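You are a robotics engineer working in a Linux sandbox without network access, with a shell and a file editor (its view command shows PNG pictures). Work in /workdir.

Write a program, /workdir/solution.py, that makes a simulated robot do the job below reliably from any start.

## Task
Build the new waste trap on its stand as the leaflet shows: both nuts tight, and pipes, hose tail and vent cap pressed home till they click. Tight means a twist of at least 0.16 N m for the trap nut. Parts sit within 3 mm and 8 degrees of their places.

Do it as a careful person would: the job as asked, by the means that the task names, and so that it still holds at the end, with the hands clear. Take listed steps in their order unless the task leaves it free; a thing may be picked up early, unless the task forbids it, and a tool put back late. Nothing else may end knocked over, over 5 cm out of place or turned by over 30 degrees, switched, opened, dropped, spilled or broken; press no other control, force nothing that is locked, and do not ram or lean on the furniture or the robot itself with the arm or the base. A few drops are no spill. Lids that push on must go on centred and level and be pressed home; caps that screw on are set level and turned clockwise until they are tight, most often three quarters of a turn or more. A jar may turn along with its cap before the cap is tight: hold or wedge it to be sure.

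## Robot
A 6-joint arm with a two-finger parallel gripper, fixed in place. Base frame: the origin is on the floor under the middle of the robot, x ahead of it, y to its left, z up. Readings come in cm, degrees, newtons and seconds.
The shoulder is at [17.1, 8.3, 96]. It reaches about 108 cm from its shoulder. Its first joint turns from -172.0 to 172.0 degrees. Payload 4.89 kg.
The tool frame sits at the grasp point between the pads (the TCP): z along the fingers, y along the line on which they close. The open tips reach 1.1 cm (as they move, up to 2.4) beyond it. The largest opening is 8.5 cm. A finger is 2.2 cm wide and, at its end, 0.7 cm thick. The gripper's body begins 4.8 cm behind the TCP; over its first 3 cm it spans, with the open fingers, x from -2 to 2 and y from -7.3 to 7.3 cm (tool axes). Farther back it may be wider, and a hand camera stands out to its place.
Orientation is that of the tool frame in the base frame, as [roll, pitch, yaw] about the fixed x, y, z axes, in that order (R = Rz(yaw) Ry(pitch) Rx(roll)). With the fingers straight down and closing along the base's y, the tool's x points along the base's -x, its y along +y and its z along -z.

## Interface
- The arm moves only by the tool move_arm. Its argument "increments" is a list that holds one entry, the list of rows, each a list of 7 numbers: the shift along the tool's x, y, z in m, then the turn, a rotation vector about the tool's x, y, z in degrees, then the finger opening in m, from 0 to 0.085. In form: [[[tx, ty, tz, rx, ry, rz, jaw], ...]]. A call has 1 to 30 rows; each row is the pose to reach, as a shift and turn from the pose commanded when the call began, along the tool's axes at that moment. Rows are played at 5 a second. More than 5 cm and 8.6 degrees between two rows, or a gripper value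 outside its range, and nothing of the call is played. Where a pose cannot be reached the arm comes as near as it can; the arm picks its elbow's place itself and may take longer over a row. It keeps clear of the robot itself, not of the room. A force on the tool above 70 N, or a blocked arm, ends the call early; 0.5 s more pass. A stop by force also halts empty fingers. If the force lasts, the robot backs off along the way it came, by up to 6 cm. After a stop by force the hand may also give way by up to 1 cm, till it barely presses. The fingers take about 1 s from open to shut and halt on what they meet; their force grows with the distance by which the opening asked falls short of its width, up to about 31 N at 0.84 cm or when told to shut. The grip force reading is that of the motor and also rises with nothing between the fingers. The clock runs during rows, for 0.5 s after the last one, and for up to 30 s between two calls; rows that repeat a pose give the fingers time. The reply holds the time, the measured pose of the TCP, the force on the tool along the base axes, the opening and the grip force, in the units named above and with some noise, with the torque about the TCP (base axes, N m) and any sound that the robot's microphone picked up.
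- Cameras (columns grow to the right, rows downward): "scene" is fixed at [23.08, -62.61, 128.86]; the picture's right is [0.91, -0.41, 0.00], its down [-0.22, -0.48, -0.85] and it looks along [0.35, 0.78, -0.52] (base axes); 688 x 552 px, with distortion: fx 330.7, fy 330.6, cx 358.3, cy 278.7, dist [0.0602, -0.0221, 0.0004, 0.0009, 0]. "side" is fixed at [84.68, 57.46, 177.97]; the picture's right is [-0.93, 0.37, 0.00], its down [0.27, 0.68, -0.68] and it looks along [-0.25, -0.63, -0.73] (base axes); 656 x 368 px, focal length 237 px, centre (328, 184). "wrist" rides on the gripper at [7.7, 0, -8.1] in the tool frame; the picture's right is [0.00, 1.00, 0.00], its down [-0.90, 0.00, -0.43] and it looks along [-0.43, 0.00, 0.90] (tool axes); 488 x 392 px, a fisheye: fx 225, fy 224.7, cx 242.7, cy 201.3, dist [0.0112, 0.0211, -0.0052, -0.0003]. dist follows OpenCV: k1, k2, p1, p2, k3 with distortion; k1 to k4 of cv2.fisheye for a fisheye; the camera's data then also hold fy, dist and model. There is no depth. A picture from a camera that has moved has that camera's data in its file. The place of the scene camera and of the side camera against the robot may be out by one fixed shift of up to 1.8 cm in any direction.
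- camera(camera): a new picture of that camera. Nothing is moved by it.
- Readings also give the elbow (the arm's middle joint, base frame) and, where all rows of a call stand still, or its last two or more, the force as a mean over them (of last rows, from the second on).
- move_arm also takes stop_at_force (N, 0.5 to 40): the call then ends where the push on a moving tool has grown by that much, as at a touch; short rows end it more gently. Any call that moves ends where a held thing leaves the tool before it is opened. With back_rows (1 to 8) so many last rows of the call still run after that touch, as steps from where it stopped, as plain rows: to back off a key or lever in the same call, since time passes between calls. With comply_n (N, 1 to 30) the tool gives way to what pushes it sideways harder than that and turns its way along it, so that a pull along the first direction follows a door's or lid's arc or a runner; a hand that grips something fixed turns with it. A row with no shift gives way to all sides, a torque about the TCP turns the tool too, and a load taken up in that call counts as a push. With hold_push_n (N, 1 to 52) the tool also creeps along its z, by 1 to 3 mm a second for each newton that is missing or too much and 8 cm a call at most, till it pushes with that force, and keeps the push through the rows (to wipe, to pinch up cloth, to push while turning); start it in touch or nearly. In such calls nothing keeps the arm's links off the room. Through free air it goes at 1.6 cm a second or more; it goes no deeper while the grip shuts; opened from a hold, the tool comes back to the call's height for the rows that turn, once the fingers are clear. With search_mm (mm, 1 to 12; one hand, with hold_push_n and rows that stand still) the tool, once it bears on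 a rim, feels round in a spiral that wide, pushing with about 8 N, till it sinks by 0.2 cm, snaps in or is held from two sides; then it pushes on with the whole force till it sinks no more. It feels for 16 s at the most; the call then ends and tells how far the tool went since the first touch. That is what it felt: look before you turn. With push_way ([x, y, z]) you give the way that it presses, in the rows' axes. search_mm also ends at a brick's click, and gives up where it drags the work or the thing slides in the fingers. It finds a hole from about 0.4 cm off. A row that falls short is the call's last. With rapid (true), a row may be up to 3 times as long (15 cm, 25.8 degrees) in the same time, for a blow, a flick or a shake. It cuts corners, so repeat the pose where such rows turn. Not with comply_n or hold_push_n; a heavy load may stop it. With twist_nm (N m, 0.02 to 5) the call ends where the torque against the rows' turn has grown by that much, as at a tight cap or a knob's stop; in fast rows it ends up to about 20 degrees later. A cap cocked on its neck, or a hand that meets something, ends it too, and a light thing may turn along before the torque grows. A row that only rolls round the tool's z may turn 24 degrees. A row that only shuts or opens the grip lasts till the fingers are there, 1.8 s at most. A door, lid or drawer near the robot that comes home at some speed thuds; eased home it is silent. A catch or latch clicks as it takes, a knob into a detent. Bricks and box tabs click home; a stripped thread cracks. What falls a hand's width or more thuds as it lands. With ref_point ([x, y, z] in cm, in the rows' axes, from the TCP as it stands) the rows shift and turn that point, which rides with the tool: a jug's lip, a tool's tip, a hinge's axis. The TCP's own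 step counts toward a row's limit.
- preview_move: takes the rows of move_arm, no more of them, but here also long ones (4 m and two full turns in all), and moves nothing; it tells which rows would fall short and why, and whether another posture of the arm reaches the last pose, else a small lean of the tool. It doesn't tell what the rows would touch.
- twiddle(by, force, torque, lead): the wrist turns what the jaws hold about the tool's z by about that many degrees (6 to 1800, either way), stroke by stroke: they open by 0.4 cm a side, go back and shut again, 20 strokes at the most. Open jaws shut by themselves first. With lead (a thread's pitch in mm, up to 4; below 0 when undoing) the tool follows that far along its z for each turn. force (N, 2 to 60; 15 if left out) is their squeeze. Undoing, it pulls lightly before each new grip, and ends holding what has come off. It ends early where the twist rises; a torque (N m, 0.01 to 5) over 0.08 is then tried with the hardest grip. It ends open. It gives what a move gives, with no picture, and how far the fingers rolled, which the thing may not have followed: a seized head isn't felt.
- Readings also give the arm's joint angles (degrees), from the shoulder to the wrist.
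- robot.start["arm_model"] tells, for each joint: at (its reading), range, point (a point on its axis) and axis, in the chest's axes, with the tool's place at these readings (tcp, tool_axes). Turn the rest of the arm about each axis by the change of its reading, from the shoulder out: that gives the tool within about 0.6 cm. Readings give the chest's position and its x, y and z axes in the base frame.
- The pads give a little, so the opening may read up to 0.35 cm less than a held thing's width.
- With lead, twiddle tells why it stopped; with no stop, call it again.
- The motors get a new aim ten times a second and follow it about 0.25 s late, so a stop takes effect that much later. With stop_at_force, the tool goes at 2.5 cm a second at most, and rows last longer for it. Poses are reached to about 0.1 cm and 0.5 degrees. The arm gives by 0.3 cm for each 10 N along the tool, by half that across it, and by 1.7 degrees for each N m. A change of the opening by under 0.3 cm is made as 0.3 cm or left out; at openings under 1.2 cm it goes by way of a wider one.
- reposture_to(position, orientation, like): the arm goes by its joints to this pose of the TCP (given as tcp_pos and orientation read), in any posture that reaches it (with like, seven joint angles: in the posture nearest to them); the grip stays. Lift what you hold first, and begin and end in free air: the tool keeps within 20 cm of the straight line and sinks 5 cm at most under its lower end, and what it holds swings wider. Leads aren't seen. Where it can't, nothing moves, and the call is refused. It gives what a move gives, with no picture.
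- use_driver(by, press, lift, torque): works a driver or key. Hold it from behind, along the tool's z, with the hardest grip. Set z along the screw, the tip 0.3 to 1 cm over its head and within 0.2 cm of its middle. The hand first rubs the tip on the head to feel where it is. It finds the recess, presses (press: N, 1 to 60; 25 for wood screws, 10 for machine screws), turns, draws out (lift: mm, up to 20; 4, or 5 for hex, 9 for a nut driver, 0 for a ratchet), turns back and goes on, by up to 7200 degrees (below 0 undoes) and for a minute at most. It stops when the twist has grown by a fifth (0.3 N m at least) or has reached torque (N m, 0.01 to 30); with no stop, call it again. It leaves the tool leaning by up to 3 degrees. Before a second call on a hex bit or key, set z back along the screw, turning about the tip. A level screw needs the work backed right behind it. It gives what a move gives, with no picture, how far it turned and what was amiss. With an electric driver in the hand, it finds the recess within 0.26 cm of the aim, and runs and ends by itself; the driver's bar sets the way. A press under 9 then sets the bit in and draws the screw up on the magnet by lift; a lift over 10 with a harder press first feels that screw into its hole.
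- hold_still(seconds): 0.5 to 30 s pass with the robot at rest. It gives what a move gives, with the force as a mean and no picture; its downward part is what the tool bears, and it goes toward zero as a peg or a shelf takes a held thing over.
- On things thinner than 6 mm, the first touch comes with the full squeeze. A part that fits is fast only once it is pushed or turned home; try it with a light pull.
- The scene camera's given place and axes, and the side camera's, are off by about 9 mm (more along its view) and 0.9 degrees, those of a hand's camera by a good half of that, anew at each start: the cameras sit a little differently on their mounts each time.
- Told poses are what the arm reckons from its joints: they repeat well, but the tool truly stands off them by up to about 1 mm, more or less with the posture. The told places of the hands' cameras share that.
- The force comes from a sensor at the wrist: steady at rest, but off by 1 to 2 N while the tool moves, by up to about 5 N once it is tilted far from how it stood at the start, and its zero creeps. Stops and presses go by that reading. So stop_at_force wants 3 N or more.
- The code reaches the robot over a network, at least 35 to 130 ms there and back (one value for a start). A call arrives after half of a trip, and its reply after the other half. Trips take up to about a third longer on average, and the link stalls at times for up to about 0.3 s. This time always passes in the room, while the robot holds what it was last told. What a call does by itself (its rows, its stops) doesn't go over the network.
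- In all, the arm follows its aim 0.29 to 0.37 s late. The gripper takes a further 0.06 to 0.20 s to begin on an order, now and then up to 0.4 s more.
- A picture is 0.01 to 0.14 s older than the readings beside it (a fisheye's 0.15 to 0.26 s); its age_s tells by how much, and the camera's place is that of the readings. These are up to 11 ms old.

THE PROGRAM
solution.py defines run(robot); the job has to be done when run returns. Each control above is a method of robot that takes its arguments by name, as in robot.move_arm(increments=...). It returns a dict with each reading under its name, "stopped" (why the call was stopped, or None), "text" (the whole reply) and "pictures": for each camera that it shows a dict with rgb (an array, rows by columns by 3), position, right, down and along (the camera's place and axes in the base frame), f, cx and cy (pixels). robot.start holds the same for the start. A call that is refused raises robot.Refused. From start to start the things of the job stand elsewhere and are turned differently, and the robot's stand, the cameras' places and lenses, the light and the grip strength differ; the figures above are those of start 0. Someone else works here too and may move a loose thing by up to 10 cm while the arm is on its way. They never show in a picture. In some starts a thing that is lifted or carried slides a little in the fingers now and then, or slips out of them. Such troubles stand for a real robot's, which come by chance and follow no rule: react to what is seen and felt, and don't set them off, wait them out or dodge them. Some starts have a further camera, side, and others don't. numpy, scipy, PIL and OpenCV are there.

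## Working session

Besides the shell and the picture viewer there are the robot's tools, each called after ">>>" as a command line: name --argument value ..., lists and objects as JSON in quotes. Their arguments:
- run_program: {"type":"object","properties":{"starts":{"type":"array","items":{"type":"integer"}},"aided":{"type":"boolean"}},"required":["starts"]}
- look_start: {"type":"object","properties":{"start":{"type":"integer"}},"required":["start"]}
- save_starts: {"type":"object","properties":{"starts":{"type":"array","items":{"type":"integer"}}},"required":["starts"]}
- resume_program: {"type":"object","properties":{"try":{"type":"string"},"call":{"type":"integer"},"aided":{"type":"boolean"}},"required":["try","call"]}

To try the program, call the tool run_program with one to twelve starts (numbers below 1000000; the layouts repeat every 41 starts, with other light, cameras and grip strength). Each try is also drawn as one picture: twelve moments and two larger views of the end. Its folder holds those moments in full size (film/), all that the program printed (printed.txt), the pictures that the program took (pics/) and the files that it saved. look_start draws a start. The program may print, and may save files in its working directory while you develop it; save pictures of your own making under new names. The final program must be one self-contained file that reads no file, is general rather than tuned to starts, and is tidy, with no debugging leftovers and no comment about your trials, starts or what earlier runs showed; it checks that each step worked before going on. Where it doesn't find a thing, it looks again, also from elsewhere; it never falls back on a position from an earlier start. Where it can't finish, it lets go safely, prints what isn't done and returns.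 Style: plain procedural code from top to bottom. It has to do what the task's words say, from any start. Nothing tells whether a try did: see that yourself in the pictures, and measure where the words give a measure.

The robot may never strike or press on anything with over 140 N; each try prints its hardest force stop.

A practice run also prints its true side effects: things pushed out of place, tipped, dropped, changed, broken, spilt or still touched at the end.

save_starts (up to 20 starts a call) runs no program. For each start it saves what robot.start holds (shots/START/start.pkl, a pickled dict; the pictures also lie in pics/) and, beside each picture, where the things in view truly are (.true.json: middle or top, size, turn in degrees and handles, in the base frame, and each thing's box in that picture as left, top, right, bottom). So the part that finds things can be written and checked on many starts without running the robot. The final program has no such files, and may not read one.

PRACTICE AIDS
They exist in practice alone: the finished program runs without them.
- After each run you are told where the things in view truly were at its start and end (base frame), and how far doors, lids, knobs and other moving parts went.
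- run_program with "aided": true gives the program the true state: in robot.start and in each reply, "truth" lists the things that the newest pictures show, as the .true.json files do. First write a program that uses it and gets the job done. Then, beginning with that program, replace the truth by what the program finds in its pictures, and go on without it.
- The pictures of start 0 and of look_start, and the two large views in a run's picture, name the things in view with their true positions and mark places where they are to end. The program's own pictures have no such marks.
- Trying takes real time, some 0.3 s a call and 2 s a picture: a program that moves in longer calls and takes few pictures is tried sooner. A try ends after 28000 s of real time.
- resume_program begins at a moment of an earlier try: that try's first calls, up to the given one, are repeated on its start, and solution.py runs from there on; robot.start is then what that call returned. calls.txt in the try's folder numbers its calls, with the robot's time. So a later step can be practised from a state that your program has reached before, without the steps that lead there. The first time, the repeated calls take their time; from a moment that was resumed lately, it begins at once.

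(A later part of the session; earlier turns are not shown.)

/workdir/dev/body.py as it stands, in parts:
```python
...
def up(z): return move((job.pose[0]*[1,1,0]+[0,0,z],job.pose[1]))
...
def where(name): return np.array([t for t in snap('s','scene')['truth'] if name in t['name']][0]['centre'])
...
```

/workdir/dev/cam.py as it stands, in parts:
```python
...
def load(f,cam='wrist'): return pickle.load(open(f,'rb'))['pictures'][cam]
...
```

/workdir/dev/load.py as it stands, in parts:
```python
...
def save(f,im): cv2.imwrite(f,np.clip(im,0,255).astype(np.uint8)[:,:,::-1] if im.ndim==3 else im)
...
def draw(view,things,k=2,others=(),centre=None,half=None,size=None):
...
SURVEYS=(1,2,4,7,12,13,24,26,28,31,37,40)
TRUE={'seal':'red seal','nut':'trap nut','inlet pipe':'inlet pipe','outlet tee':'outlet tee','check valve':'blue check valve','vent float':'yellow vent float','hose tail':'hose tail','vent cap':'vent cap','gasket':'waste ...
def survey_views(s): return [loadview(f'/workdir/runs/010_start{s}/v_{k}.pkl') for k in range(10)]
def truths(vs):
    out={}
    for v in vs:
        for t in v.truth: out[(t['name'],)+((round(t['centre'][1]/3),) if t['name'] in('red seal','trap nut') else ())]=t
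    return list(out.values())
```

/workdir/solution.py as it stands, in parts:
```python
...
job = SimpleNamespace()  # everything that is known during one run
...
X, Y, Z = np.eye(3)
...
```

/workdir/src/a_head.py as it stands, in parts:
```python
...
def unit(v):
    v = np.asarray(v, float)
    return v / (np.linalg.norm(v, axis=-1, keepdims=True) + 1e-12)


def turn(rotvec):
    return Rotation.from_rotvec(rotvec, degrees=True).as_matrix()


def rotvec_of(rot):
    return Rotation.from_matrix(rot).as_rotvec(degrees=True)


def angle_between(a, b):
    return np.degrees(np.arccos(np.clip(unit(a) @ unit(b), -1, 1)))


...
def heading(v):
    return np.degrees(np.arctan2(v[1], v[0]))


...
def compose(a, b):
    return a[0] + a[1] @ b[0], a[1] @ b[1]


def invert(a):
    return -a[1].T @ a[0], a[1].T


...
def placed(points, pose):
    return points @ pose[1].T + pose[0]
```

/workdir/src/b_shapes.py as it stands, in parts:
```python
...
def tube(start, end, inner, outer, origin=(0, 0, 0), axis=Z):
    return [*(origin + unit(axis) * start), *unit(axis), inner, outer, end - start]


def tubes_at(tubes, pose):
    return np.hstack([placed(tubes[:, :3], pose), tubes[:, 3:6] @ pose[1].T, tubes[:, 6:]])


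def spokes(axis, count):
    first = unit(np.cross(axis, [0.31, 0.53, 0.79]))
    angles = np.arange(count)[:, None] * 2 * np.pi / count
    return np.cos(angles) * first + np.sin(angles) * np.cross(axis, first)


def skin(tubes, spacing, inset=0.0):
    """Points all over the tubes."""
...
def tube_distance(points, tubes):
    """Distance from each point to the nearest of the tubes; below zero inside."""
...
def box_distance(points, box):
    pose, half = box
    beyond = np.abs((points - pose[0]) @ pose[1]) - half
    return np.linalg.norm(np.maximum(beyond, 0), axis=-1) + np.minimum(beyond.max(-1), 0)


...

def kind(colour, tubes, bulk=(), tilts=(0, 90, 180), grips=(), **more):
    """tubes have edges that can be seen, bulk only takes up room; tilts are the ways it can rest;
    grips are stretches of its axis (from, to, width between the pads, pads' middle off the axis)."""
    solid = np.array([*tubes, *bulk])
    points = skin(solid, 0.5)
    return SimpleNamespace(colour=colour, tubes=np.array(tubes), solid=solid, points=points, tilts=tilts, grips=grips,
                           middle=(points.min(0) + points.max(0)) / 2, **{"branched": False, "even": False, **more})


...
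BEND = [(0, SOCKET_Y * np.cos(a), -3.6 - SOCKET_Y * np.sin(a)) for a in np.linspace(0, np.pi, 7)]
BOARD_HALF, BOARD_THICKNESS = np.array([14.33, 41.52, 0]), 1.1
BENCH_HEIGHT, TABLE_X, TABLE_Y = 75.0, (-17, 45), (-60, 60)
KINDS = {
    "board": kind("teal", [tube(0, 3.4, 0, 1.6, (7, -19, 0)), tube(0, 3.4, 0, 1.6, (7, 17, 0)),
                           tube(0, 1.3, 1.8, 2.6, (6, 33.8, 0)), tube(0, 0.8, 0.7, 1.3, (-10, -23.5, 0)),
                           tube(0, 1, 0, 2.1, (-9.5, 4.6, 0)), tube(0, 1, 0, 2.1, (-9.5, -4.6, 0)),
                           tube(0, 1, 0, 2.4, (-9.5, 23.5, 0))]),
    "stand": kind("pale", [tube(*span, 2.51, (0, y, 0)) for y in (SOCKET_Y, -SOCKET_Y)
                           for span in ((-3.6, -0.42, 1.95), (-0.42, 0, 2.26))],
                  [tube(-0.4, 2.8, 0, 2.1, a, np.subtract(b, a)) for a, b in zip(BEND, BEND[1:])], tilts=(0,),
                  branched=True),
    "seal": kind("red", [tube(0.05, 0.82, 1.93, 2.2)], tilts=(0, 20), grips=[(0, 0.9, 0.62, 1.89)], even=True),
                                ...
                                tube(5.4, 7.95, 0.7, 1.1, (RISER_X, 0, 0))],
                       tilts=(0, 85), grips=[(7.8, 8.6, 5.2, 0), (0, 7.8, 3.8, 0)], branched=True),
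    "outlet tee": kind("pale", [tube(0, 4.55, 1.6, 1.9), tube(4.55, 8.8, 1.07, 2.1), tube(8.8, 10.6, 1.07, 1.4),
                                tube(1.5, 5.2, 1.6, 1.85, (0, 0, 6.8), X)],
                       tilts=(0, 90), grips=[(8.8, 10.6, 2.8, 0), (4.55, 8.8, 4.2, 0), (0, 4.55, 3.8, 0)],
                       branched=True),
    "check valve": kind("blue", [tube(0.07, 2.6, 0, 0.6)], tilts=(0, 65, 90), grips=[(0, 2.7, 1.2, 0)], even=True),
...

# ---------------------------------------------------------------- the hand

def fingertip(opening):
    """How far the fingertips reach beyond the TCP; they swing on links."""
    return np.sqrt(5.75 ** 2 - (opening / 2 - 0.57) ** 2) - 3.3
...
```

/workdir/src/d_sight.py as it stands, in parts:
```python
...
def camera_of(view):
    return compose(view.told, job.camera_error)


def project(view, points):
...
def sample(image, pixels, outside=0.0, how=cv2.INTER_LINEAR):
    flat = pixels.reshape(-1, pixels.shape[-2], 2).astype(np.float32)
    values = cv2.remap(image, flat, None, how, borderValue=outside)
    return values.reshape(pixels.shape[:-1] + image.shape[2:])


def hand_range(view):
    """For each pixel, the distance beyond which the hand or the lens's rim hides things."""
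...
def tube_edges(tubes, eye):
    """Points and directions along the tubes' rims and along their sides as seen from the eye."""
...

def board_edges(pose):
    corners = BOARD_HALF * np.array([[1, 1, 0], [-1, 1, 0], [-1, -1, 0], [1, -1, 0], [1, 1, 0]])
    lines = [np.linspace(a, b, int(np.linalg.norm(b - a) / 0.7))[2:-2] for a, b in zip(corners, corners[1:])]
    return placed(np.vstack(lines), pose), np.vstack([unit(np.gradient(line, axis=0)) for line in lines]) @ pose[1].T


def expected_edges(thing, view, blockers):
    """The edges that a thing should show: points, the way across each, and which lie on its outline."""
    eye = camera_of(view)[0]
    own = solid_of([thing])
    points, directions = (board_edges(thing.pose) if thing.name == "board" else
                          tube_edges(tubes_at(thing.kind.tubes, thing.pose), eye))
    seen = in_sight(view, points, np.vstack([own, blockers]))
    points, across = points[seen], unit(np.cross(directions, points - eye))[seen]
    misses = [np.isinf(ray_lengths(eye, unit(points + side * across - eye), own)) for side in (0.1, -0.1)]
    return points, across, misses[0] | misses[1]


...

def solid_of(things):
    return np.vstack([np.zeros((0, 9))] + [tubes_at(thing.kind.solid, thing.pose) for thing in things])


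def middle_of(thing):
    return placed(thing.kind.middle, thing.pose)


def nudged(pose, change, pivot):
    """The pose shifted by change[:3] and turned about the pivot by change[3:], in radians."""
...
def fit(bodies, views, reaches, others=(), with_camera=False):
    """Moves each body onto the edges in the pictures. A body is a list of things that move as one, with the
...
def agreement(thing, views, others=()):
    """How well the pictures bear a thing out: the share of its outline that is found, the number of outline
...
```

View /tmp/m.png

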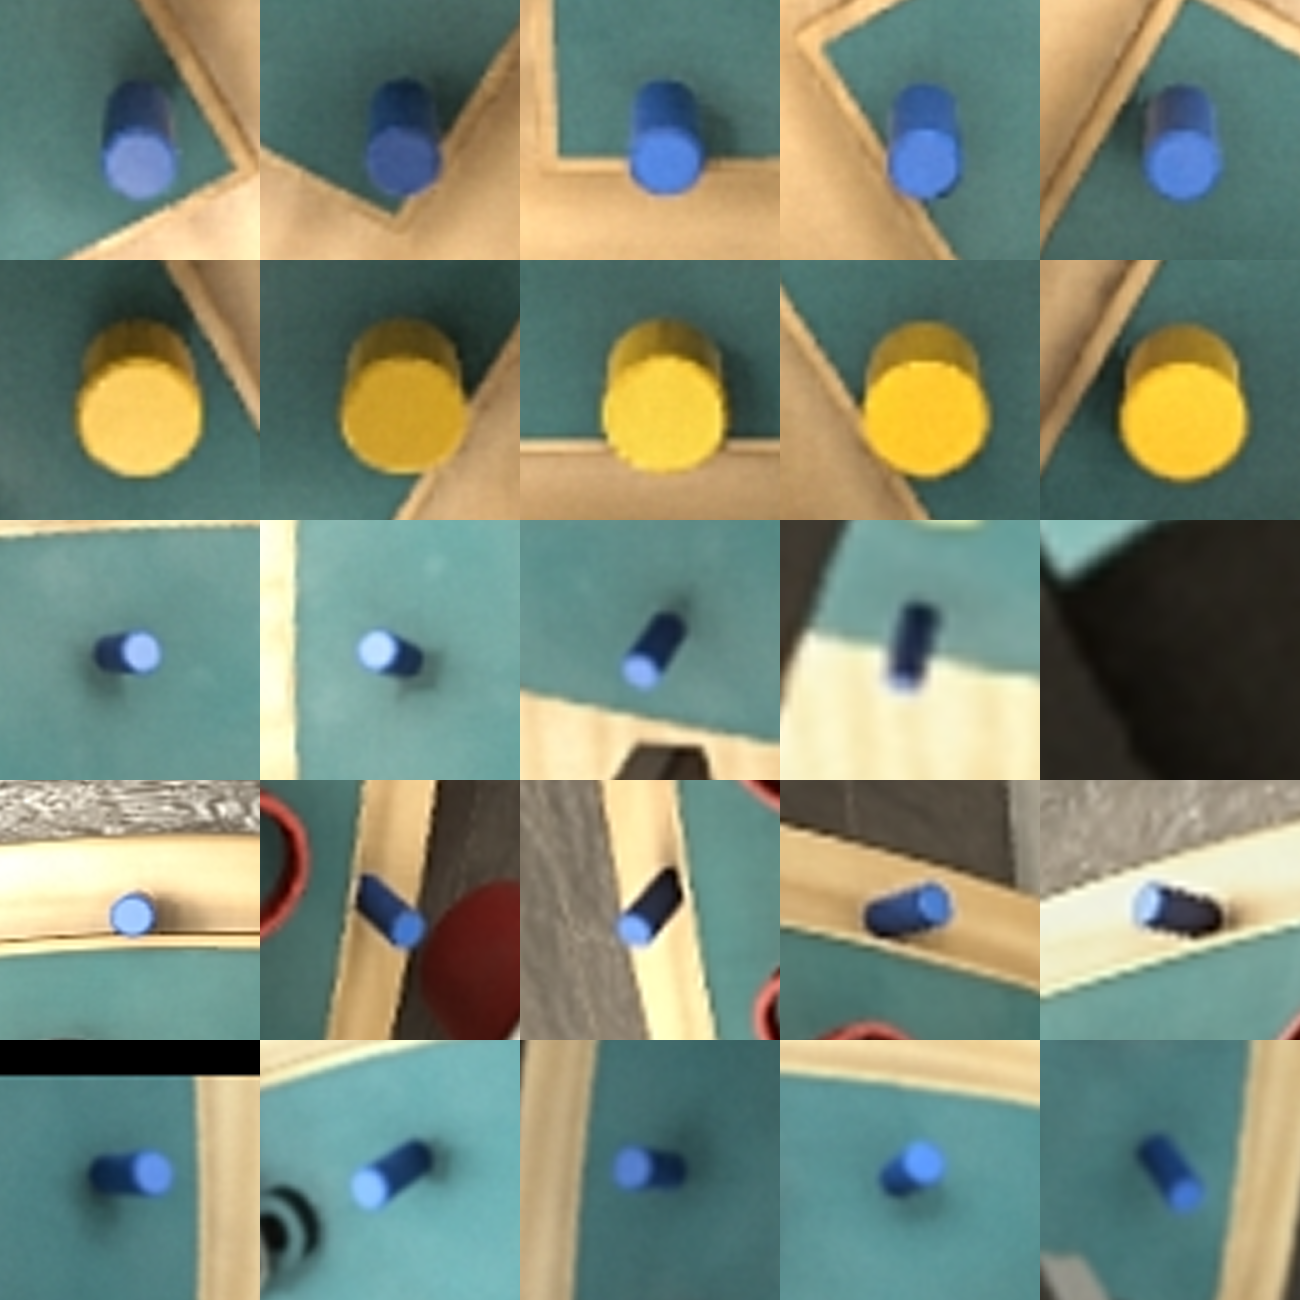

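```bash
cd /workdir; python3 - <<'E'
import re
s=open('src/b_shapes.py').read()
s=s.replace('''def kind(colour, tubes, bulk=(), tilts=(0, 90, 180), grips=(), **more):
    """tubes have edges that can be seen, bulk only takes up room; tilts are the ways it can rest;
    grips are stretches of its axis (from, to, width between the pads, pads' middle off the axis)."""
    solid = np.array([*tubes, *bulk])
    points = skin(solid, 0.5)
    return SimpleNamespace(colour=colour, tubes=np.array(tubes), solid=solid, points=points, tilts=tilts, grips=grips,
                           middle=(points.min(0) + points.max(0)) / 2, **{"branched": False, "even": False, **more})
''','''def block(xs, ys, zs, rot=np.eye(3)):
    spans = np.array([xs, ys, zs], float)
    return (rot @ spans.mean(1), rot), np.ptp(spans, axis=1) / 2


def kind(colour, tubes, bulk=(), boxes=(), tilts=(0,), rolls=(), grips=(), even=False):
    """The tubes and the top of the first box have edges that can be seen; the bulk only takes up room.
    tilts and, for a part with a branch, rolls are the ways it can rest. An even part is the same either way up.
    grips are stretches of its axis: from, to, width between the pads, pads' middle off the axis."""
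    solid = np.reshape([*tubes, *bulk], (-1, 9))
    points = skin(solid, 0.5) if len(solid) else np.zeros((1, 3))
    return SimpleNamespace(colour=colour, tubes=np.reshape(tubes, (-1, 9)), solid=solid, boxes=boxes, points=points,
                           middle=(points.min(0) + points.max(0)) / 2, size=np.linalg.norm(np.ptp(points, axis=0)),
                           tilts=tilts, rolls=rolls, grips=grips, even=even)
''')
s=s.replace('''BOARD_HALF, BOARD_THICKNESS = np.array([14.33, 41.52, 0]), 1.1
BENCH_HEIGHT, TABLE_X, TABLE_Y = 75.0, (-17, 45), (-60, 60)
''','''STAND_HEIGHT, BOARD_THICKNESS, BENCH_HEIGHT = 10.97, 1.1, 75.0
''')
s=s.replace('''                           tube(0, 1, 0, 2.4, (-9.5, 23.5, 0))]),''','''                           tube(0, 1, 0, 2.4, (-9.5, 23.5, 0))],
                  boxes=[block((-14.33, 14.33), (-41.52, 41.52), (-1, 0)), block((-14.8, 14.8), (-42, 42), (-2, 0)),
                         block((-17.3, 45), (-60, 60), (-9, -BOARD_THICKNESS))]),
    "leaflet": kind("pale", [], boxes=[block((0, 32.8), (-21, 21), (-8, 0), turn(Y * -54))]),''')
s=s.replace('''for a, b in zip(BEND, BEND[1:])], tilts=(0,),
                  branched=True),''','''for a, b in zip(BEND, BEND[1:])],
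                  [block((-6, 6), (-10.5, 10.5), (-STAND_HEIGHT, -10.17)), block((-2.8, 2.8), (-3, 3), (-10.2, -7))]),''')
s=s.replace("tilts=(0, 85), grips=[(7.8, 8.6, 5.2, 0), (0, 7.8, 3.8, 0)], branched=True)","tilts=(0, 45, 65, 85, 97), rolls=(78, -78), grips=[(7.8, 8.6, 5.2, 0), (0, 7.8, 3.8, 0)])")
s=s.replace('''tilts=(0, 90), grips=[(8.8, 10.6, 2.8, 0), (4.55, 8.8, 4.2, 0), (0, 4.55, 3.8, 0)],
                       branched=True)''','''tilts=(0, 70, 90, 105), rolls=(88, -88),
                       grips=[(8.8, 10.6, 2.8, 0), (4.55, 8.8, 4.2, 0), (0, 4.55, 3.8, 0)])''')
open('src/b_shapes.py','w').write(s)
s=open('src/d_sight.py').read()
a=s.index('def board_edges'); b=s.index('def expected_edges')
s=s[:a]+'''def top_corners(thing, index=0):
    """The corners of the top of one of a thing's boxes."""
    pose, half = thing.kind.boxes[index]
    return placed(half * np.array([[1, 1, 1], [-1, 1, 1], [-1, -1, 1], [1, -1, 1]]), compose(thing.pose, pose))


def box_edges(thing):
    corners = top_corners(thing)
    lines = [np.linspace(a, b, int(np.linalg.norm(b - a) / 0.7))[2:-2] for a, b in zip(corners, np.roll(corners, 1, 0))]
    return np.vstack(lines), np.vstack([unit(np.gradient(line, axis=0)) for line in lines])


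'''+s[b:]
s=s.replace('''    points, directions = (board_edges(thing.pose) if thing.name == "board" else
                          tube_edges(tubes_at(thing.kind.tubes, thing.pose), eye))
''','''    points, directions = (box_edges(thing) if thing.name in ("board", "leaflet") else
                          tube_edges(tubes_at(thing.kind.tubes, thing.pose), eye))
''')
s=s.replace('''def solid_of(things):
    return np.vstack([np.zeros((0, 9))] + [tubes_at(thing.kind.solid, thing.pose) for thing in things])


def middle_of(thing):
    return placed(thing.kind.middle, thing.pose)


''','')
open('src/d_sight.py','w').write(s)
s=open('src/b_shapes.py').read()
s=s.replace('''

# ---------------------------------------------------------------- the hand
''','''

def new_thing(name, pose):
    return SimpleNamespace(name=name, kind=KINDS[name], pose=pose)


def solid_of(things):
    return np.vstack([np.zeros((0, 9))] + [tubes_at(thing.kind.solid, thing.pose) for thing in things])


def middle_of(thing):
    return placed(thing.kind.middle, thing.pose)


def distance_to(points, things):
    """Distance from each point to the nearest of the things."""
    nearest = np.full(points.shape[:-1], np.inf)
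    for thing in things:
        local = placed(points, invert(thing.pose))
        if len(thing.kind.solid):
            nearest = np.minimum(nearest, tube_distance(local, thing.kind.solid))
        for box in thing.kind.boxes:
            nearest = np.minimum(nearest, box_distance(local, box))
    return nearest


# ---------------------------------------------------------------- the hand
''')
open('src/b_shapes.py','w').write(s)
E
cat > src/e_find.py <<'E'


# ---------------------------------------------------------------- finding things by their colour and outline

def chroma(view):
    """Redness and blueness against green, and the brightness, all as logarithms."""
    logs = np.log(cv2.GaussianBlur(view.rgb, (0, 0), 0.6) + 8)
    return logs[..., 0] - logs[..., 1], logs[..., 2] - logs[..., 1], logs[..., 1]


def flat_grid(centre, half_x, half_y, cell):
    xs, ys = (np.arange(-round(half / cell), round(half / cell) + 1) * cell for half in (half_x, half_y))
    return centre + xs[:, None, None] * X + ys[None, :, None] * Y


def picture_area(view, corners):
    """The pixels inside a flat figure with these corners."""
    rim = np.linspace(corners, np.roll(corners, -1, 0), 24, axis=1).reshape(-1, 3)
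    return cv2.fillPoly(np.zeros(view.rgb.shape[:2], np.uint8), [project(view, rim).round().astype(np.int32)], 1)


def colour_signs(view):
    """For each colour of part a picture that is 1 where it shows, -1 where it does not and 0 where one can't tell."""
    if view.signs is None:
        red, blue, light = chroma(view)
        clear = hand_range(view) > 100
        board, table = (picture_area(view, top_corners(job.board, index)) for index in (0, 2))
        on_board, near_board = (how(board, np.ones((5, 5))) > 0 for how in (cv2.erode, cv2.dilate))
        areas = (on_board & clear, (-0.39, -0.03, 4.9)), ((table > 0) & ~near_board & clear, (0.22, -0.42, 5.0))
        teal, wood = (np.median(np.stack([red, blue, light], -1)[area], 0) if area.sum() > 4000 else usual
                      for area, usual in areas)
        off_teal, bluish = red - teal[0], blue - teal[1]
        bare = np.where(on_board, off_teal / 0.15, np.where(near_board, (0.5 * off_teal + 0.86 * bluish) / 0.1,
                                                           (blue - min(wood[1], -0.3)) / 0.18))
        vivid = {"red": np.minimum(off_teal - 0.6, off_teal + bluish - 0.52) * 8, "blue": (bluish - 0.14) * 10,
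                 "yellow": np.where(on_board, -0.18 - bluish, -0.36 - blue - 1.6 * np.maximum(red, 0)) * 8}
        pale = np.minimum((bare - 1) * 2, -np.max(list(vivid.values()), 0))
        signs = {**vivid, "pale": pale, "dark": np.minimum(pale + 0.5, (teal[2] - light) * 4)}
        trust = clear * table * np.where(~on_board & (light > 5.54), 0.3, 1)
        view.signs = {colour: (np.clip(sign, -1, 1) * trust).astype(np.float32) for colour, sign in signs.items()}
    return view.signs


def covered(view, things):
    """The pixels that the things fill."""
    mask = np.zeros(view.rgb.shape[:2], np.uint8)
    for thing in things:
        if thing.kind.boxes and thing.name != "board":
            mask |= picture_area(view, top_corners(thing))
        for row in tubes_at(thing.kind.solid, thing.pose) if thing.name != "board" else ():
            ring = row[:3] + spokes(row[3:6], 20) * row[7]
            outline = project(view, np.vstack([ring, ring + row[3:6] * row[8]])).round().astype(np.int32)
            cv2.fillConvexPoly(mask, cv2.convexHull(outline), 1)
    return cv2.dilate(mask, np.ones((3, 3))) > 0


def fused(views, signs, points):
    """What the pictures together say of each point, from -1 to 1."""
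    said = np.array([sample(sign, project(view, points)) for view, sign in zip(views, signs)])
    return said.sum(0) / np.maximum(np.abs(said).sum(0), 1)


def match_rectangle(views, signs, grid, xs, ys, yaws, open_back=False):
    """The pose on the grid of the rectangle that best fills what the signs show, and how well, up to 1."""
    evidence, cell = fused(views, signs, grid).astype(np.float32), grid[1, 0, 0] - grid[0, 0, 0]
    radius, best = np.hypot(max(np.abs(xs)), max(np.abs(ys))) + 2, (-1, None)
    for yaw in yaws:
        local = flat_grid(np.zeros(3), radius, radius, cell) @ turn(Z * yaw)
        beyond = box_distance(local, block(xs, ys, (-99, 99)))
        inside, rim = (beyond <= 0) & (beyond > -2), (beyond > 0) & (beyond < 2) & ~(open_back & (local[..., 0] > xs[1]))
        stencil = (inside / inside.sum() - rim / rim.sum()).astype(np.float32) / 2
        scores = cv2.filter2D(evidence, -1, stencil, borderType=cv2.BORDER_CONSTANT)
        if scores.max() > best[0]:
            best = scores.max(), (grid.reshape(-1, 3)[scores.argmax()], turn(Z * yaw))
    return best


def find_board(views):
    signs = [((hand_range(view) > 100) * np.where((red < -0.13) & (blue - red > 0.1), 1, -1)).astype(np.float32)
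             for view in views for red, blue, _ in [chroma(view)]]
    half = KINDS["board"].boxes[0][1]
    score, pose = match_rectangle(views, signs, flat_grid(np.array([70, 0, BENCH_HEIGHT]), 45, 80, 1),
                                  (-half[0], half[0]), (-half[1], half[1]), range(-45, 46, 3))
    return new_thing("board", pose) if score > 0.3 else None


def find_stand(views):
    pose, half = KINDS["stand"].boxes[0]
    grid = flat_grid(job.board.pose[0] + Z * 2 * half[2], 24, 44, 0.4)
    score, (spot, rot) = match_rectangle(views, [colour_signs(view)["pale"] for view in views], grid, (-half[0], half[0]),
                                         (-half[1], half[1]), heading(job.board.pose[1][:, 0]) + np.arange(-60, 61, 3))
    return new_thing("stand", (spot - Z * (pose[0][2] + half[2]), rot)) if score > 0.4 else None


def find_leaflet(views):
    """The leaflet is found by its foot, which stands on the table behind the board."""
    grid = flat_grid(placed(np.array([26, 0, -BOARD_THICKNESS]), job.board.pose), 14, 50, 0.4)
    signs = [colour_signs(view)["pale"] * ~covered(view, [job.stand]) for view in views]
    score, pose = match_rectangle(views, signs, grid, (0, 2), (-21, 21),
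                                  heading(job.board.pose[1][:, 0]) + np.arange(-30, 31, 1.5), open_back=True)
    return new_thing("leaflet", pose) if score > 0.3 else None


def floor_under(points):
    """Heights of the table, the board, its fixtures or the stand's plate under the points."""
    heights = job.board.pose[0][2] + np.array([3.4, 1.3, 1, 0.8, 0, -BOARD_THICKNESS])
    probes = points[:, None] * [1, 1, 0] + Z * (heights[:, None] - 0.1)
    inside = distance_to(probes, [job.board, job.stand]) < 0
    return np.where(inside, heights, heights[-1]).max(1)


@functools.lru_cache
def rest_shapes(name, every_way):
    """The turns in which a part can rest, its points in each of them, and a cell size that suits it."""
    shape, turns = KINDS[name], []
    for tilt in np.arange(0, 181, 22.5) if every_way else shape.tilts:
        lying = tilt not in (0, 180)
        rolls = (range(0, 360, 30) if every_way else shape.rolls) if shape.rolls and lying else [0]
        yaws = range(0, 360, 20 if every_way else 12) if shape.rolls or lying else [0]
        turns += [turn(Z * yaw) @ turn(Y * tilt) @ turn(Z * roll) for yaw in yaws for roll in rolls]
    cell = 0.16 + shape.size / 42
    points = skin(shape.solid, cell * 0.75, cell * 0.3) - shape.middle
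    return np.array(turns), (points @ np.transpose(turns, (0, 2, 1))).astype(np.float32), cell


def outline_scores(clouds, cell, spot, span, slack, views, signs):
    """For each cloud of points and each shift on a grid about the spot: the area of the right colour
    that its outline covers in the pictures, less that of the wrong colour."""
    size, scores = round(span / cell), 0
    grid = flat_grid(spot, (size + round(slack / cell)) * cell, (size + round(slack / cell)) * cell, cell)
    for view, sign in zip(views, signs):
        eye = (camera_of(view)[0] - spot).astype(np.float32)
        flat = eye[:2] + (clouds[..., :2] - eye[:2]) * (eye[2] / (eye[2] - clouds[..., 2:]))
        cells = np.clip(flat / cell + size + 0.5, 0, 2 * size).astype(np.int32)
        stencils = np.zeros((len(clouds), (2 * size + 1) ** 2), np.float32)
        np.put_along_axis(stencils, cells[..., 0] * (2 * size + 1) + cells[..., 1], 1, axis=1)
        windows = np.lib.stride_tricks.sliding_window_view(sample(sign, project(view, grid)), [2 * size + 1] * 2)
        scores = scores + stencils @ windows.reshape(-1, stencils.shape[1]).T * unit(eye)[2]
    return scores * cell ** 2 / len(views), grid[size:-size, size:-size].reshape(-1, 3)


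def best_views(views, signs, spot, count=5):
    """Which of the pictures show the spot best."""
    patch = flat_grid(spot, 2, 2, 0.5)
    merits = np.array([np.abs(sample(sign, project(view, patch))).mean() * unit(eye)[2] / np.linalg.norm(eye)
                       for view, sign in zip(views, signs) for eye in [camera_of(view)[0] - spot]])
    return [k for k in np.argsort(-merits)[:count] if merits[k] > 0.25 * merits.max()]


def guesses_at(name, spot, views, signs, every_way):
    """The few unlike poses of a part near the spot that best match the colours, each with its score."""
    shape, found = KINDS[name], []
    turns, clouds, cell = rest_shapes(name, every_way)
    for floor in set(floor_under(spot + 1.3 * np.array([X, Y, -X, -Y]))):
        lifts = (floor - spot[2] - clouds[..., 2].min(1)).astype(np.float32)
        scores, spots = outline_scores(clouds + lifts[:, None, None] * Z.astype(np.float32), cell, spot,
                                       0.55 * shape.size + 1, 0.25 * shape.size + 0.8, views, signs)
        found += [(scores[k].max(), spots[scores[k].argmax()] + Z * lifts[k], turns[k]) for k in range(len(turns))]
    found.sort(key=lambda entry: -entry[0])
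    kept = []
    for score, middle, rot in found:
        axes = [0, 2] if shape.rolls else [2]
        if score > max(0.6 * found[0][0], 0) and len(kept) < 4 and all(
                (rot * other.pose[1]).sum(0)[axes].min() < 0.8 for _, other in kept):
            kept.append((score, new_thing(name, (middle - rot @ shape.middle, rot))))
    return kept


def colour_spots(views, signs, centre, half_x, half_y):
    """The places where the pictures agree that something of the colour stands."""
    grid = flat_grid(centre * [1, 1, 0] + Z * job.board.pose[0][2], half_x, half_y, 0.3)
    layers = [cv2.GaussianBlur(np.maximum(fused(views, signs, grid + Z * z) - 0.2, 0), (0, 0), 3) for z in (0, 1.3, 2.6)]
    strength, spots = np.max(layers, 0), []
    while strength.max() > 0.04:
        spots.append(grid.reshape(-1, 3)[strength.argmax()] + Z * 1.3)
        strength[np.linalg.norm(grid + Z * 1.3 - spots[-1], axis=2) < 3.5] = 0
    return spots


def find_parts(names, views, known, centre, half_x, half_y, every_way=False):
    """Those of the named parts that the pictures show in an area, apart from the known things."""
    hidden, candidates = [covered(view, known) for view in views], []
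    for colour in sorted({KINDS[name].colour for name in names}):
        signs = [np.where(mask, 0, colour_signs(view)[colour]) for view, mask in zip(views, hidden)]
        for spot in colour_spots(views, signs, centre, half_x, half_y):
            chosen = best_views(views, signs, spot)
            near, near_signs = [views[k] for k in chosen], [signs[k] for k in chosen]
            guesses = [guess for name in sorted(set(names)) if KINDS[name].colour == colour
                       for guess in guesses_at(name, spot, near, near_signs, every_way)]
            for score, part in guesses:
                if score > 0.5 * max(score for score, _ in guesses):
                    fit([([part], [0.6, 0.6, 0.6, 12, 12, 12])], near, (6, 4, 3, 2, 1.5), known)
                    part.share, seen, merit = agreement(part, near, known)
                    part.merit, part.score = merit / len(near), score
                    candidates.append(part)
    job.cands = candidates
    found, wanted = [], list(names)
    for part in sorted(candidates, key=lambda part: -part.merit):
        points = placed(part.kind.points, part.pose)
        if part.name in wanted and part.share > 0.5 and not any(
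                np.mean(distance_to(points, [other]) < 0.5) > 0.25 for other in found):
            found.append(part)
            wanted.remove(part.name)
    return found
E
cat > /tmp/t.py <<'E'
exec(open('/workdir/dev/load.py').read())
out={};ims=[]
for s in SURVEYS:
    vs=survey_views(s); job.camera_error=(np.zeros(3),np.eye(3)); t=time.time(); T={t['name']:t for t in truths(vs)}
    b=job.board=find_board(vs[:3]); tb=T[TRUE['board']]['centre']
    fit([([b],[5,5,2,.05,.05,5])],vs,(20,14,10,7,5,4,3),with_camera=True)
    for v in vs: v.hand=None
    st=job.stand=find_stand(vs); ts=T[TRUE['stand']]['centre']; p0=st.pose[0]-[*ts[:2],86.07]
    fit([([b],[5,5,2,.05,.05,5]),([st],[1,1,1,.05,.05,5])],vs,(10,7,5,4,3,2,1.5,1.5),with_camera=True)
    lf=job.leaflet=find_leaflet(vs); tl=T[TRUE['leaflet']]; q0=lf.pose[0]+lf.pose[1][:,0]*9.6-[*tl['centre'][:2],74]; y0=rotvec_of(lf.pose[1])[2]
    fit([([lf],[1,1,.1,.05,3,3])],vs,(7,5,4,3,2),[st])
    print(s,'board',b.pose[0]-[*tb[:2],75.1],'stand',p0,st.pose[0]-[*ts[:2],86.07],rotvec_of(st.pose[1])[2].round(2),np.round(agreement(st,vs),2)[0],'leaf',q0,lf.pose[0]+lf.pose[1][:,0]*9.6-[*tl['centre'][:2],74],round(y0,1),rotvec_of(lf.pose[1]),tl['yaw']+90,np.round(agreement(lf,vs),2)[0],round(time.time()-t,1))
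    out[s]=(job.camera_error,b.pose,st.pose,lf.pose)
pickle.dump(out,open('/tmp/cal.pkl','wb'))
E
python3 /tmp/t.py
```

```text
1 board [ 0.12 -0.07 -0.17] stand [ 0.22 -0.07 -0.14] [ 0.07 -0.08 -0.1 ] -0.09 0.68 leaf [ 0.49 -0.41 -0.12] [-0.02 -0.17  1.57] 4.5 [-0.23 -7.07  4.68] 5.0 0.83 1.3
2 board [ 0.11  0.02 -0.12] stand [ 0.21  0.03 -0.14] [ 0.07  0.   -0.1 ] -0.02 0.79 leaf [ 0.51 -0.18 -0.08] [-0.03 -0.    1.42] -0.0 [ 0.   -6.32  0.32] 0.0 0.85 1.2
4 board [ 0.01  0.07 -0.16] stand [ 0.12  0.08 -0.17] [-0.    0.07 -0.15] -0.02 0.7 leaf [ 0.51  0.14 -0.14] [-0.03  0.05  0.72] 1.5 [-0.01 -2.18  1.6 ] 2.0 0.74 1.2
7 board [ 0.08 -0.12 -0.15] stand [ 0.18 -0.12 -0.12] [ 0.03 -0.16 -0.08] -0.13 0.75 leaf [ 0.47 -0.21 -0.13] [-0.08 -0.09  1.44] -1.6 [ 0.09 -6.59 -1.23] -1.0 0.84 1.2
12 board [-0.04  0.02 -0.13] stand [ 0.06  0.02 -0.16] [-0.05  0.03 -0.11] -0.06 0.7 leaf [ 0.16  0.04 -0.14] [-0.15  0.07  1.05] 0.0 [-0.01 -4.11 -0.02] 0.0 0.71 1.3
13 board [-0.03  0.04 -0.18] stand [ 0.07  0.04 -0.2 ] [-0.03  0.03 -0.19] -0.01 0.8 leaf [ 0.57 -0.05 -0.2 ] [-0.02 -0.08  0.36] 0.0 [ 0.   -0.57 -0.7 ] -1.0 0.7 1.2
24 board [-0.    0.05 -0.16] stand [ 0.1   0.05 -0.16] [-0.01  0.02 -0.14] -0.06 0.74 leaf [ 0.34 -0.24 -0.18] [-0.04  0.09  1.02] -6.0 [ 0.23 -4.48 -5.84] -6.0 0.8 1.2
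26 board [ 0.08  0.06 -0.1 ] stand [ 0.18  0.07 -0.1 ] [ 0.04  0.04 -0.08] -0.0 0.8 leaf [ 0.37 -0.03 -0.09] [-0.04  0.1   1.48] -3.0 [ 0.11 -6.7  -2.67] -3.0 0.86 1.3
28 board [-0.06 -0.03 -0.26] stand [ 0.04 -0.03 -0.27] [-0.04 -0.02 -0.16] -0.18 0.7 leaf [ 0.21 -0.72 -0.29] [-0.09  0.04  1.16] -4.6 [ 0.22 -6.22 -4.77] -5.0 0.75 1.2
31 board [-0.01  0.09 -0.15] stand [ 0.08  0.09 -0.12] [-0.01  0.07 -0.1 ] -0.0 0.76 leaf [ 0.47 -0.55 -0.17] [-0.06 -0.02  0.95] 9.1 [-0.25 -3.56  8.79] 9.0 0.81 1.2
37 board [-0.    0.07 -0.17] stand [ 0.1   0.07 -0.16] [-0.02  0.06 -0.13] -0.01 0.74 leaf [ 0.35 -0.62 -0.18] [-0.    0.24  1.26] -6.0 [ 0.29 -6.12 -6.14] -6.0 0.8 1.2
40 board [-0.04 -0.09 -0.13] stand [ 0.05 -0.1  -0.16] [-0.04 -0.1  -0.13] -0.12 0.8 leaf [ 0.24 -0.53 -0.17] [-0.04 -0.02  1.21] -3.1 [ 0.15 -5.79 -3.34] -3.0 0.84 1.3
```

```bash
cd /workdir; cat > /tmp/t2.py <<'E'
exec(open('/workdir/dev/load.py').read())
cal=pickle.load(open('/tmp/cal.pkl','rb'))
ims=[]
for s,k in ((1,5),(7,7),(31,4)):
    vs=survey_views(s); job.camera_error=cal[s][0]; b,st,lf=[new_thing(n,p) for n,p in zip(('board','stand','leaflet'),cal[s][1:])]
    ims.append(draw(vs[k],[b,st,lf],k=1.3))
for s in (1,7,31):
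    ims.append(cv2.resize(cv2.imread(f'shots/{s}/pics/000_scene.png')[150:400,250:560,::-1],ims[0].shape[1::-1],interpolation=cv2.INTER_CUBIC))
save('/tmp/m.png',grid(ims,3))
for g in (1,1.5,2.2):
  r=[]
  for s in SURVEYS:
    vs=survey_views(s); job.camera_error=cal[s][0]; b,st,lf=[new_thing(n,p) for n,p in zip(('board','stand','leaflet'),cal[s][1:])]
    for v in vs: v.rgb=255*(v.rgb/255)**g
    fit([([b],[5,5,2,.05,.05,5]),([st],[1,1,1,.05,.05,5])],vs,(3,2,1.5,1.5,1.5,1.5),with_camera=True)
    r.append([b.pose[0][2]-75.1,st.pose[0][2]-86.07,agreement(st,vs)[0],agreement(b,vs)[0],job.camera_error[0][2]-cal[s][0][0][2]])
  print(g,np.mean(r,0),np.std(r,0))
E
python3 /tmp/t2.py
```

```text
1 [-0.16 -0.12  0.75  0.84 -0.  ] [0.04 0.03 0.04 0.02 0.  ]
1.5 [-0.13 -0.12  0.76  0.84  0.  ] [0.03 0.03 0.04 0.02 0.  ]
2.2 [-0.1  -0.13  0.76  0.83  0.01] [0.03 0.03 0.04 0.02 0.01]
```

View /tmp/m.png

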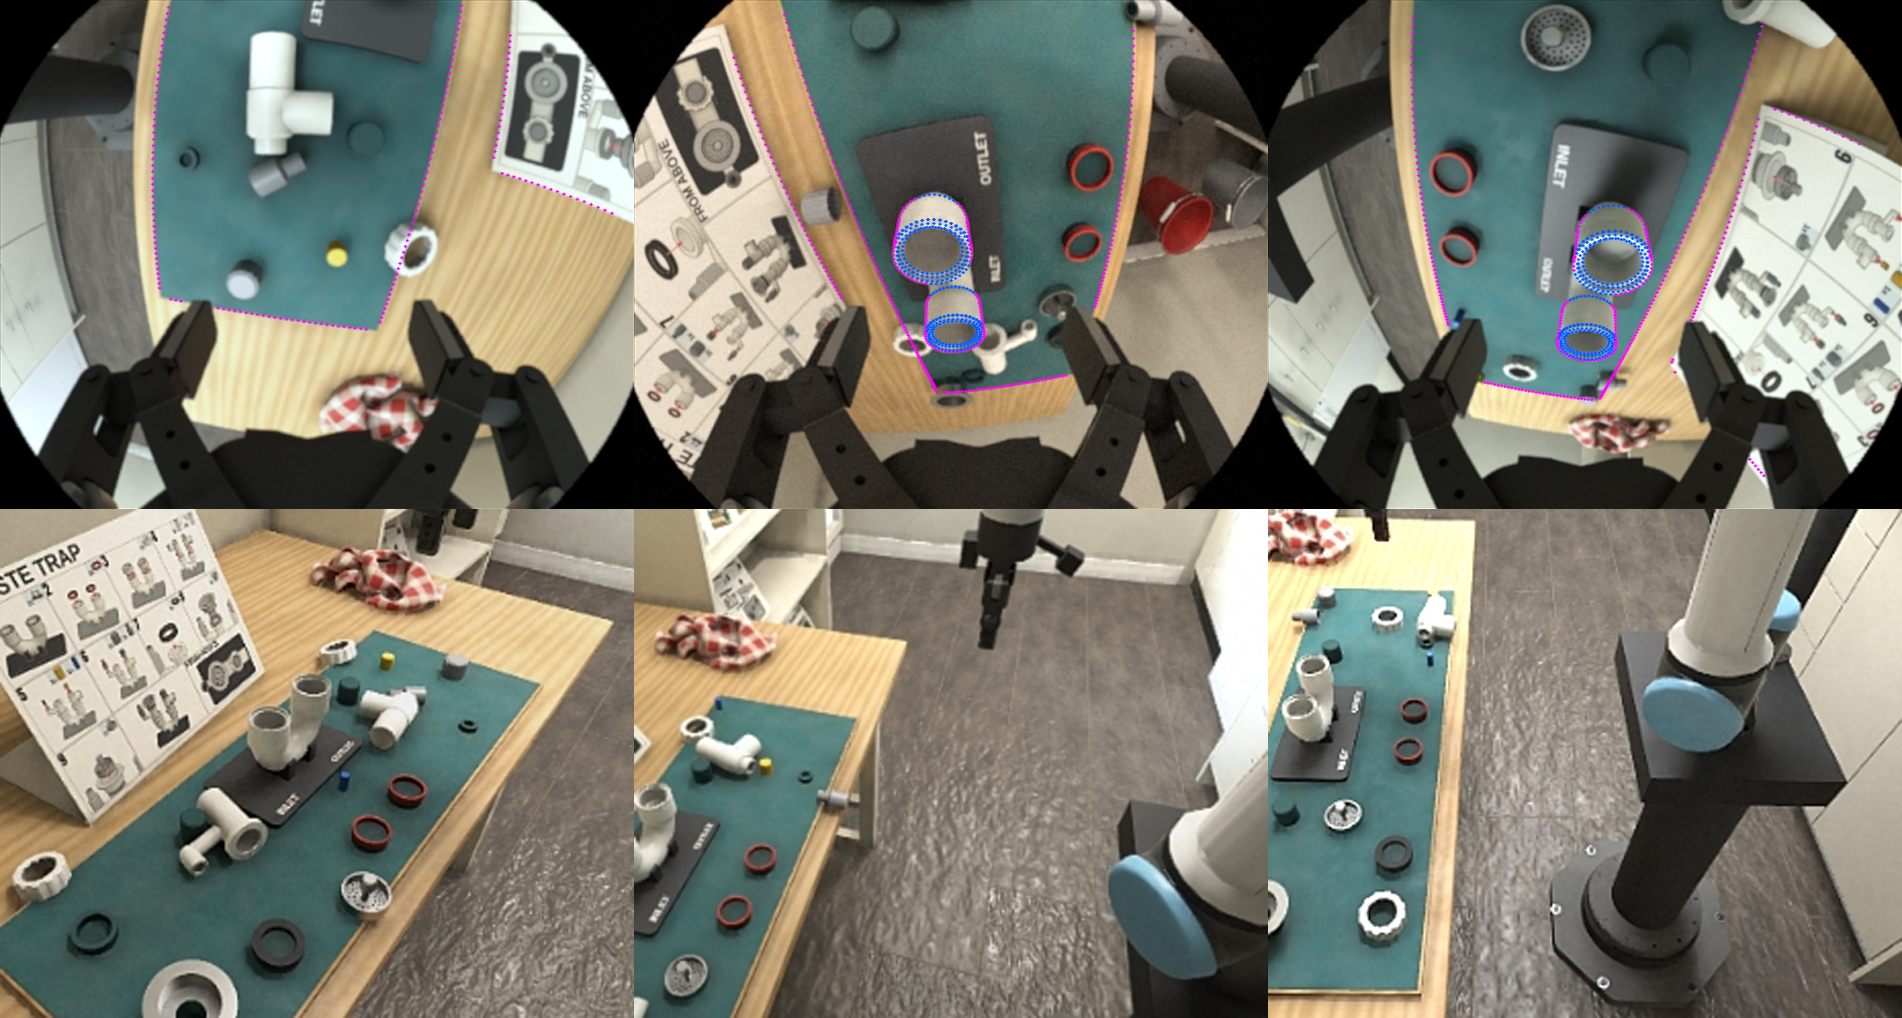

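```bash
cd /workdir; python3 - <<'E'
s=open('src/b_shapes.py').read()
s=s.replace('block((0, 32.8), (-21, 21), (-8, 0), turn(Y * -54))','block((0.3, 31), (-21, 21), (-8, 1), turn(Y * -60))')
open('src/b_shapes.py','w').write(s)
s=open('src/d_sight.py').read()
s=s.replace('thing.name in ("board", "leaflet")','thing.name == "board"')
open('src/d_sight.py','w').write(s)
E
cat >> dev/load.py <<'E'
PARTS=['seal','seal','nut','nut','inlet pipe','outlet tee','check valve','vent float','hose tail','vent cap','gasket','bowl','strainer']
def setup(s):
    cal=pickle.load(open('/tmp/cal.pkl','rb')); vs=survey_views(s); job.camera_error=cal[s][0]
    job.board,job.stand=[new_thing(n,p) for n,p in zip(('board','stand'),cal[s][1:])]; job.leaflet=find_leaflet(vs); return vs
def err(p,T):
    m=middle_of(p); t=min((t for t in T if t['name']==TRUE[p.name]),key=lambda t:np.linalg.norm(m-t['centre']))
    tilt=angle_between(p.pose[1][:,2],Z); dt=tilt-t['tilt']
    if p.kind.even: dt=min(dt,180-tilt-t['tilt'],key=abs)
    return m-t['centre']+Z*.12,dt,t
E
cat > /tmp/t.py <<'E'
exec(open('/workdir/dev/load.py').read())
res={}
for s in [int(a) for a in sys.argv[1:]] or SURVEYS:
    vs=setup(s); T=truths(vs); t=time.time()
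    F=find_parts(PARTS,vs,[job.board,job.stand,job.leaflet],job.board.pose[0]+X*4,23,47); res[s]=(F,job.cands)
    miss=list(PARTS); line=''
    for p in F:
        miss.remove(p.name); e,dt,tt=err(p,T)
        if np.linalg.norm(e)>.25 or abs(dt)>4: line+=f'\n    {p.name} {e} dt {dt:.0f} (tilt {tt["tilt"]}) share {p.share:.2f} merit {p.merit:.0f} sc {p.score:.1f}'
    print(s,'t %.0f'%(time.time()-t),'cands',len(job.cands),'min share %.2f'%min(p.share for p in F),'MISS',miss,line,flush=True)
pickle.dump(res,open('/tmp/det.pkl','wb'))
E
OMP_NUM_THREADS=1 python3 /tmp/t.py
```

```text
1 t 75 cands 818 min share 0.51 MISS [] 
    outlet tee [ 0.11 -0.21  0.08] dt -0 (tilt 90) share 0.84 merit 46 sc 55.1
    vent cap [ 0.16 -0.07 -0.17] dt 178 (tilt 0) share 0.90 merit 27 sc 10.5
    gasket [ 0.08 -0.13 -0.29] dt 12 (tilt 0) share 0.67 merit 18 sc 11.4
    strainer [41.86  5.11 -0.69] dt 76 (tilt 0) share 0.64 merit 16 sc 1.5
    seal [ 0.09  0.02 -0.45] dt 7 (tilt 0) share 0.66 merit 15 sc 5.0
    seal [ 0.15 -0.02 -0.49] dt 4 (tilt 0) share 0.68 merit 13 sc 5.6
    hose tail [-12.52  36.85  -0.28] dt 33 (tilt 90) share 0.51 merit 4 sc 9.3
2 t 58 cands 556 min share 0.68 MISS [] 
    seal [ 0.01  0.   -0.16] dt 6 (tilt 0) share 0.76 merit 31 sc 0.7
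    vent cap [ 0.19 -0.24 -0.3 ] dt -1 (tilt 90) share 0.68 merit 23 sc 6.6
    gasket [ 0.05 -0.   -0.38] dt 13 (tilt 0) share 0.70 merit 22 sc 11.0
4 t 67 cands 760 min share 0.57 MISS [] 
    seal [ 0.1   0.06 -0.06] dt 5 (tilt 0) share 0.88 merit 44 sc 4.9
    gasket [-0.02  0.03 -0.38] dt 13 (tilt 0) share 0.73 merit 25 sc 11.4
    hose tail [35.69  4.69 -1.34] dt -3 (tilt 90) share 0.57 merit 2 sc 1.2
7 t 67 cands 647 min share 0.62 MISS [] 
    gasket [ 0.07 -0.16 -0.27] dt 13 (tilt 0) share 0.72 merit 24 sc 11.3
    strainer [ 0.57 -0.05  0.17] dt 26 (tilt 0) share 0.62 merit 24 sc 15.3
    seal [ 0.22 -0.02 -0.2 ] dt 1 (tilt 0) share 0.71 merit 18 sc 5.4
    seal [ 0.07 -0.04 -0.25] dt 7 (tilt 0) share 0.66 merit 17 sc 5.1
    vent float [-0.03 -0.08 -0.  ] dt 4 (tilt 0) share 0.82 merit 15 sc 4.0
12 t 61 cands 648 min share 0.57 MISS [] 
    vent cap [-0.02  0.03 -0.24] dt 179 (tilt 0) share 0.91 merit 30 sc 11.1
    gasket [-0.09 -0.08 -0.28] dt 12 (tilt 0) share 0.72 merit 23 sc 9.7
    seal [-0.   -0.01 -0.39] dt 6 (tilt 0) share 0.75 merit 20 sc 5.4
    strainer [-0.79 -0.44 -0.02] dt 56 (tilt 26) share 0.57 merit 14 sc 3.8
13 t 55 cands 677 min share 0.76 MISS [] 
    seal [ 0.05  0.06 -0.12] dt 5 (tilt 0) share 0.86 merit 40 sc 3.8
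    seal [ 0.04  0.04 -0.12] dt 4 (tilt 0) share 0.85 merit 39 sc 5.6
    gasket [-0.06  0.02 -0.4 ] dt 13 (tilt 0) share 0.76 merit 27 sc 11.9
    vent cap [-0.01  0.05 -0.31] dt 179 (tilt 0) share 0.82 merit 20 sc 11.0
24 t 63 cands 880 min share 0.71 MISS [] 
    strainer [ 0.02 -0.    0.01] dt 5 (tilt 0) share 0.88 merit 54 sc 16.0
    gasket [-0.05 -0.03 -0.33] dt 13 (tilt 0) share 0.71 merit 22 sc 11.2
    seal [ 0.12  0.11 -0.22] dt 1 (tilt 0) share 0.77 merit 22 sc 5.1
    seal [-0.07  0.1  -0.35] dt 6 (tilt 0) share 0.73 merit 22 sc 4.4
26 t 48 cands 714 min share 0.71 MISS [] 
    seal [0.14 0.04 0.  ] dt 4 (tilt 0) share 0.87 merit 44 sc 5.5
    inlet pipe [0.63 2.19 1.26] dt 0 (tilt 43) share 0.74 merit 39 sc 17.2
    gasket [ 0.02  0.02 -0.32] dt 12 (tilt 0) share 0.71 merit 24 sc 11.9
28 t 58 cands 762 min share 0.64 MISS [] 
    seal [-0.05 -0.03 -0.58] dt 5 (tilt 0) share 0.68 merit 18 sc 5.1
    hose tail [-0.02 -0.   -0.32] dt 1 (tilt 113) share 0.73 merit 18 sc 6.2
    gasket [-0.06 -0.04 -0.45] dt 12 (tilt 0) share 0.64 merit 17 sc 11.6
    vent cap [-0.04 -0.12 -0.07] dt 7 (tilt 0) share 0.67 merit 14 sc 9.2
    seal [ 0.01 -0.   -0.44] dt 4 (tilt 0) share 0.68 merit 14 sc 5.3
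Still running in the background as job /tmp/bash_jobs.1000/335d30ebbb8d (pid 3196).
```

```bash
cd /workdir; sleep 150; cat /tmp/bash_jobs.1000/335d30ebbb8d/stdout | tail -22; cat > /tmp/t2.py <<'E'
exec(open('/workdir/dev/load.py').read())
ims=[]
for s,n in ((1,'strainer'),(1,'hose tail'),(4,'hose tail'),(7,'strainer'),(12,'strainer'),(26,'inlet pipe')):
    vs=setup(s); t=[t for t in truths(vs) if t['name']==TRUE[n]][0]; p=np.array(t['centre'])
    sg=[colour_signs(v)['pale'] for v in vs]; row=[];row2=[]
    for k in (best_views(vs,sg,p)*2)[:5]:
        v=vs[k]; row.append(draw(v,[],centre=p,half=6,size=180)); v.rgb=np.repeat(sg[k][...,None]*127+127,3,2); row.append(draw(v,[],centre=p,half=6,size=180))
    ims+=row
save('/tmp/m.png',grid(ims,10))
E
python3 /tmp/t2.py
```

```text
28 t 58 cands 762 min share 0.64 MISS [] 
    seal [-0.05 -0.03 -0.58] dt 5 (tilt 0) share 0.68 merit 18 sc 5.1
    hose tail [-0.02 -0.   -0.32] dt 1 (tilt 113) share 0.73 merit 18 sc 6.2
    gasket [-0.06 -0.04 -0.45] dt 12 (tilt 0) share 0.64 merit 17 sc 11.6
    vent cap [-0.04 -0.12 -0.07] dt 7 (tilt 0) share 0.67 merit 14 sc 9.2
    seal [ 0.01 -0.   -0.44] dt 4 (tilt 0) share 0.68 merit 14 sc 5.3
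31 t 58 cands 793 min share 0.65 MISS [] 
    vent cap [ 0.04  0.08 -0.04] dt 4 (tilt 0) share 0.82 merit 23 sc 11.5
    gasket [-0.08 -0.   -0.32] dt 13 (tilt 0) share 0.69 merit 21 sc 10.6
    seal [-0.15  0.19 -0.12] dt 3 (tilt 0) share 0.65 merit 21 sc 1.6
    strainer [-0.02  0.41  0.17] dt 19 (tilt 0) share 0.72 merit 20 sc 19.2
    seal [ 0.02  0.11 -0.37] dt 4 (tilt 0) share 0.72 merit 15 sc 5.5
37 t 48 cands 648 min share 0.70 MISS [] 
    vent cap [ 0.04  0.08 -0.13] dt -5 (tilt 24) share 0.91 merit 28 sc 6.2
    gasket [-0.03 -0.   -0.28] dt 13 (tilt 0) share 0.71 merit 22 sc 11.0
    seal [ 0.02  0.06 -0.48] dt 6 (tilt 0) share 0.72 merit 20 sc 4.7
    seal [ 0.15  0.13 -0.24] dt 1 (tilt 0) share 0.73 merit 18 sc 4.3
    hose tail [ 0.08  0.05 -0.03] dt 6 (tilt 117) share 0.70 merit 16 sc 3.5
40 t 43 cands 654 min share 0.70 MISS ['bowl'] 
    gasket [-0.07 -0.1  -0.39] dt 13 (tilt 0) share 0.70 merit 21 sc 11.4
    seal [ 0.   -0.11 -0.38] dt 8 (tilt 0) share 0.74 merit 19 sc 5.1
    vent float [-0.16 -0.03  0.09] dt 5 (tilt 90) share 0.72 merit 11 sc 3.5
```

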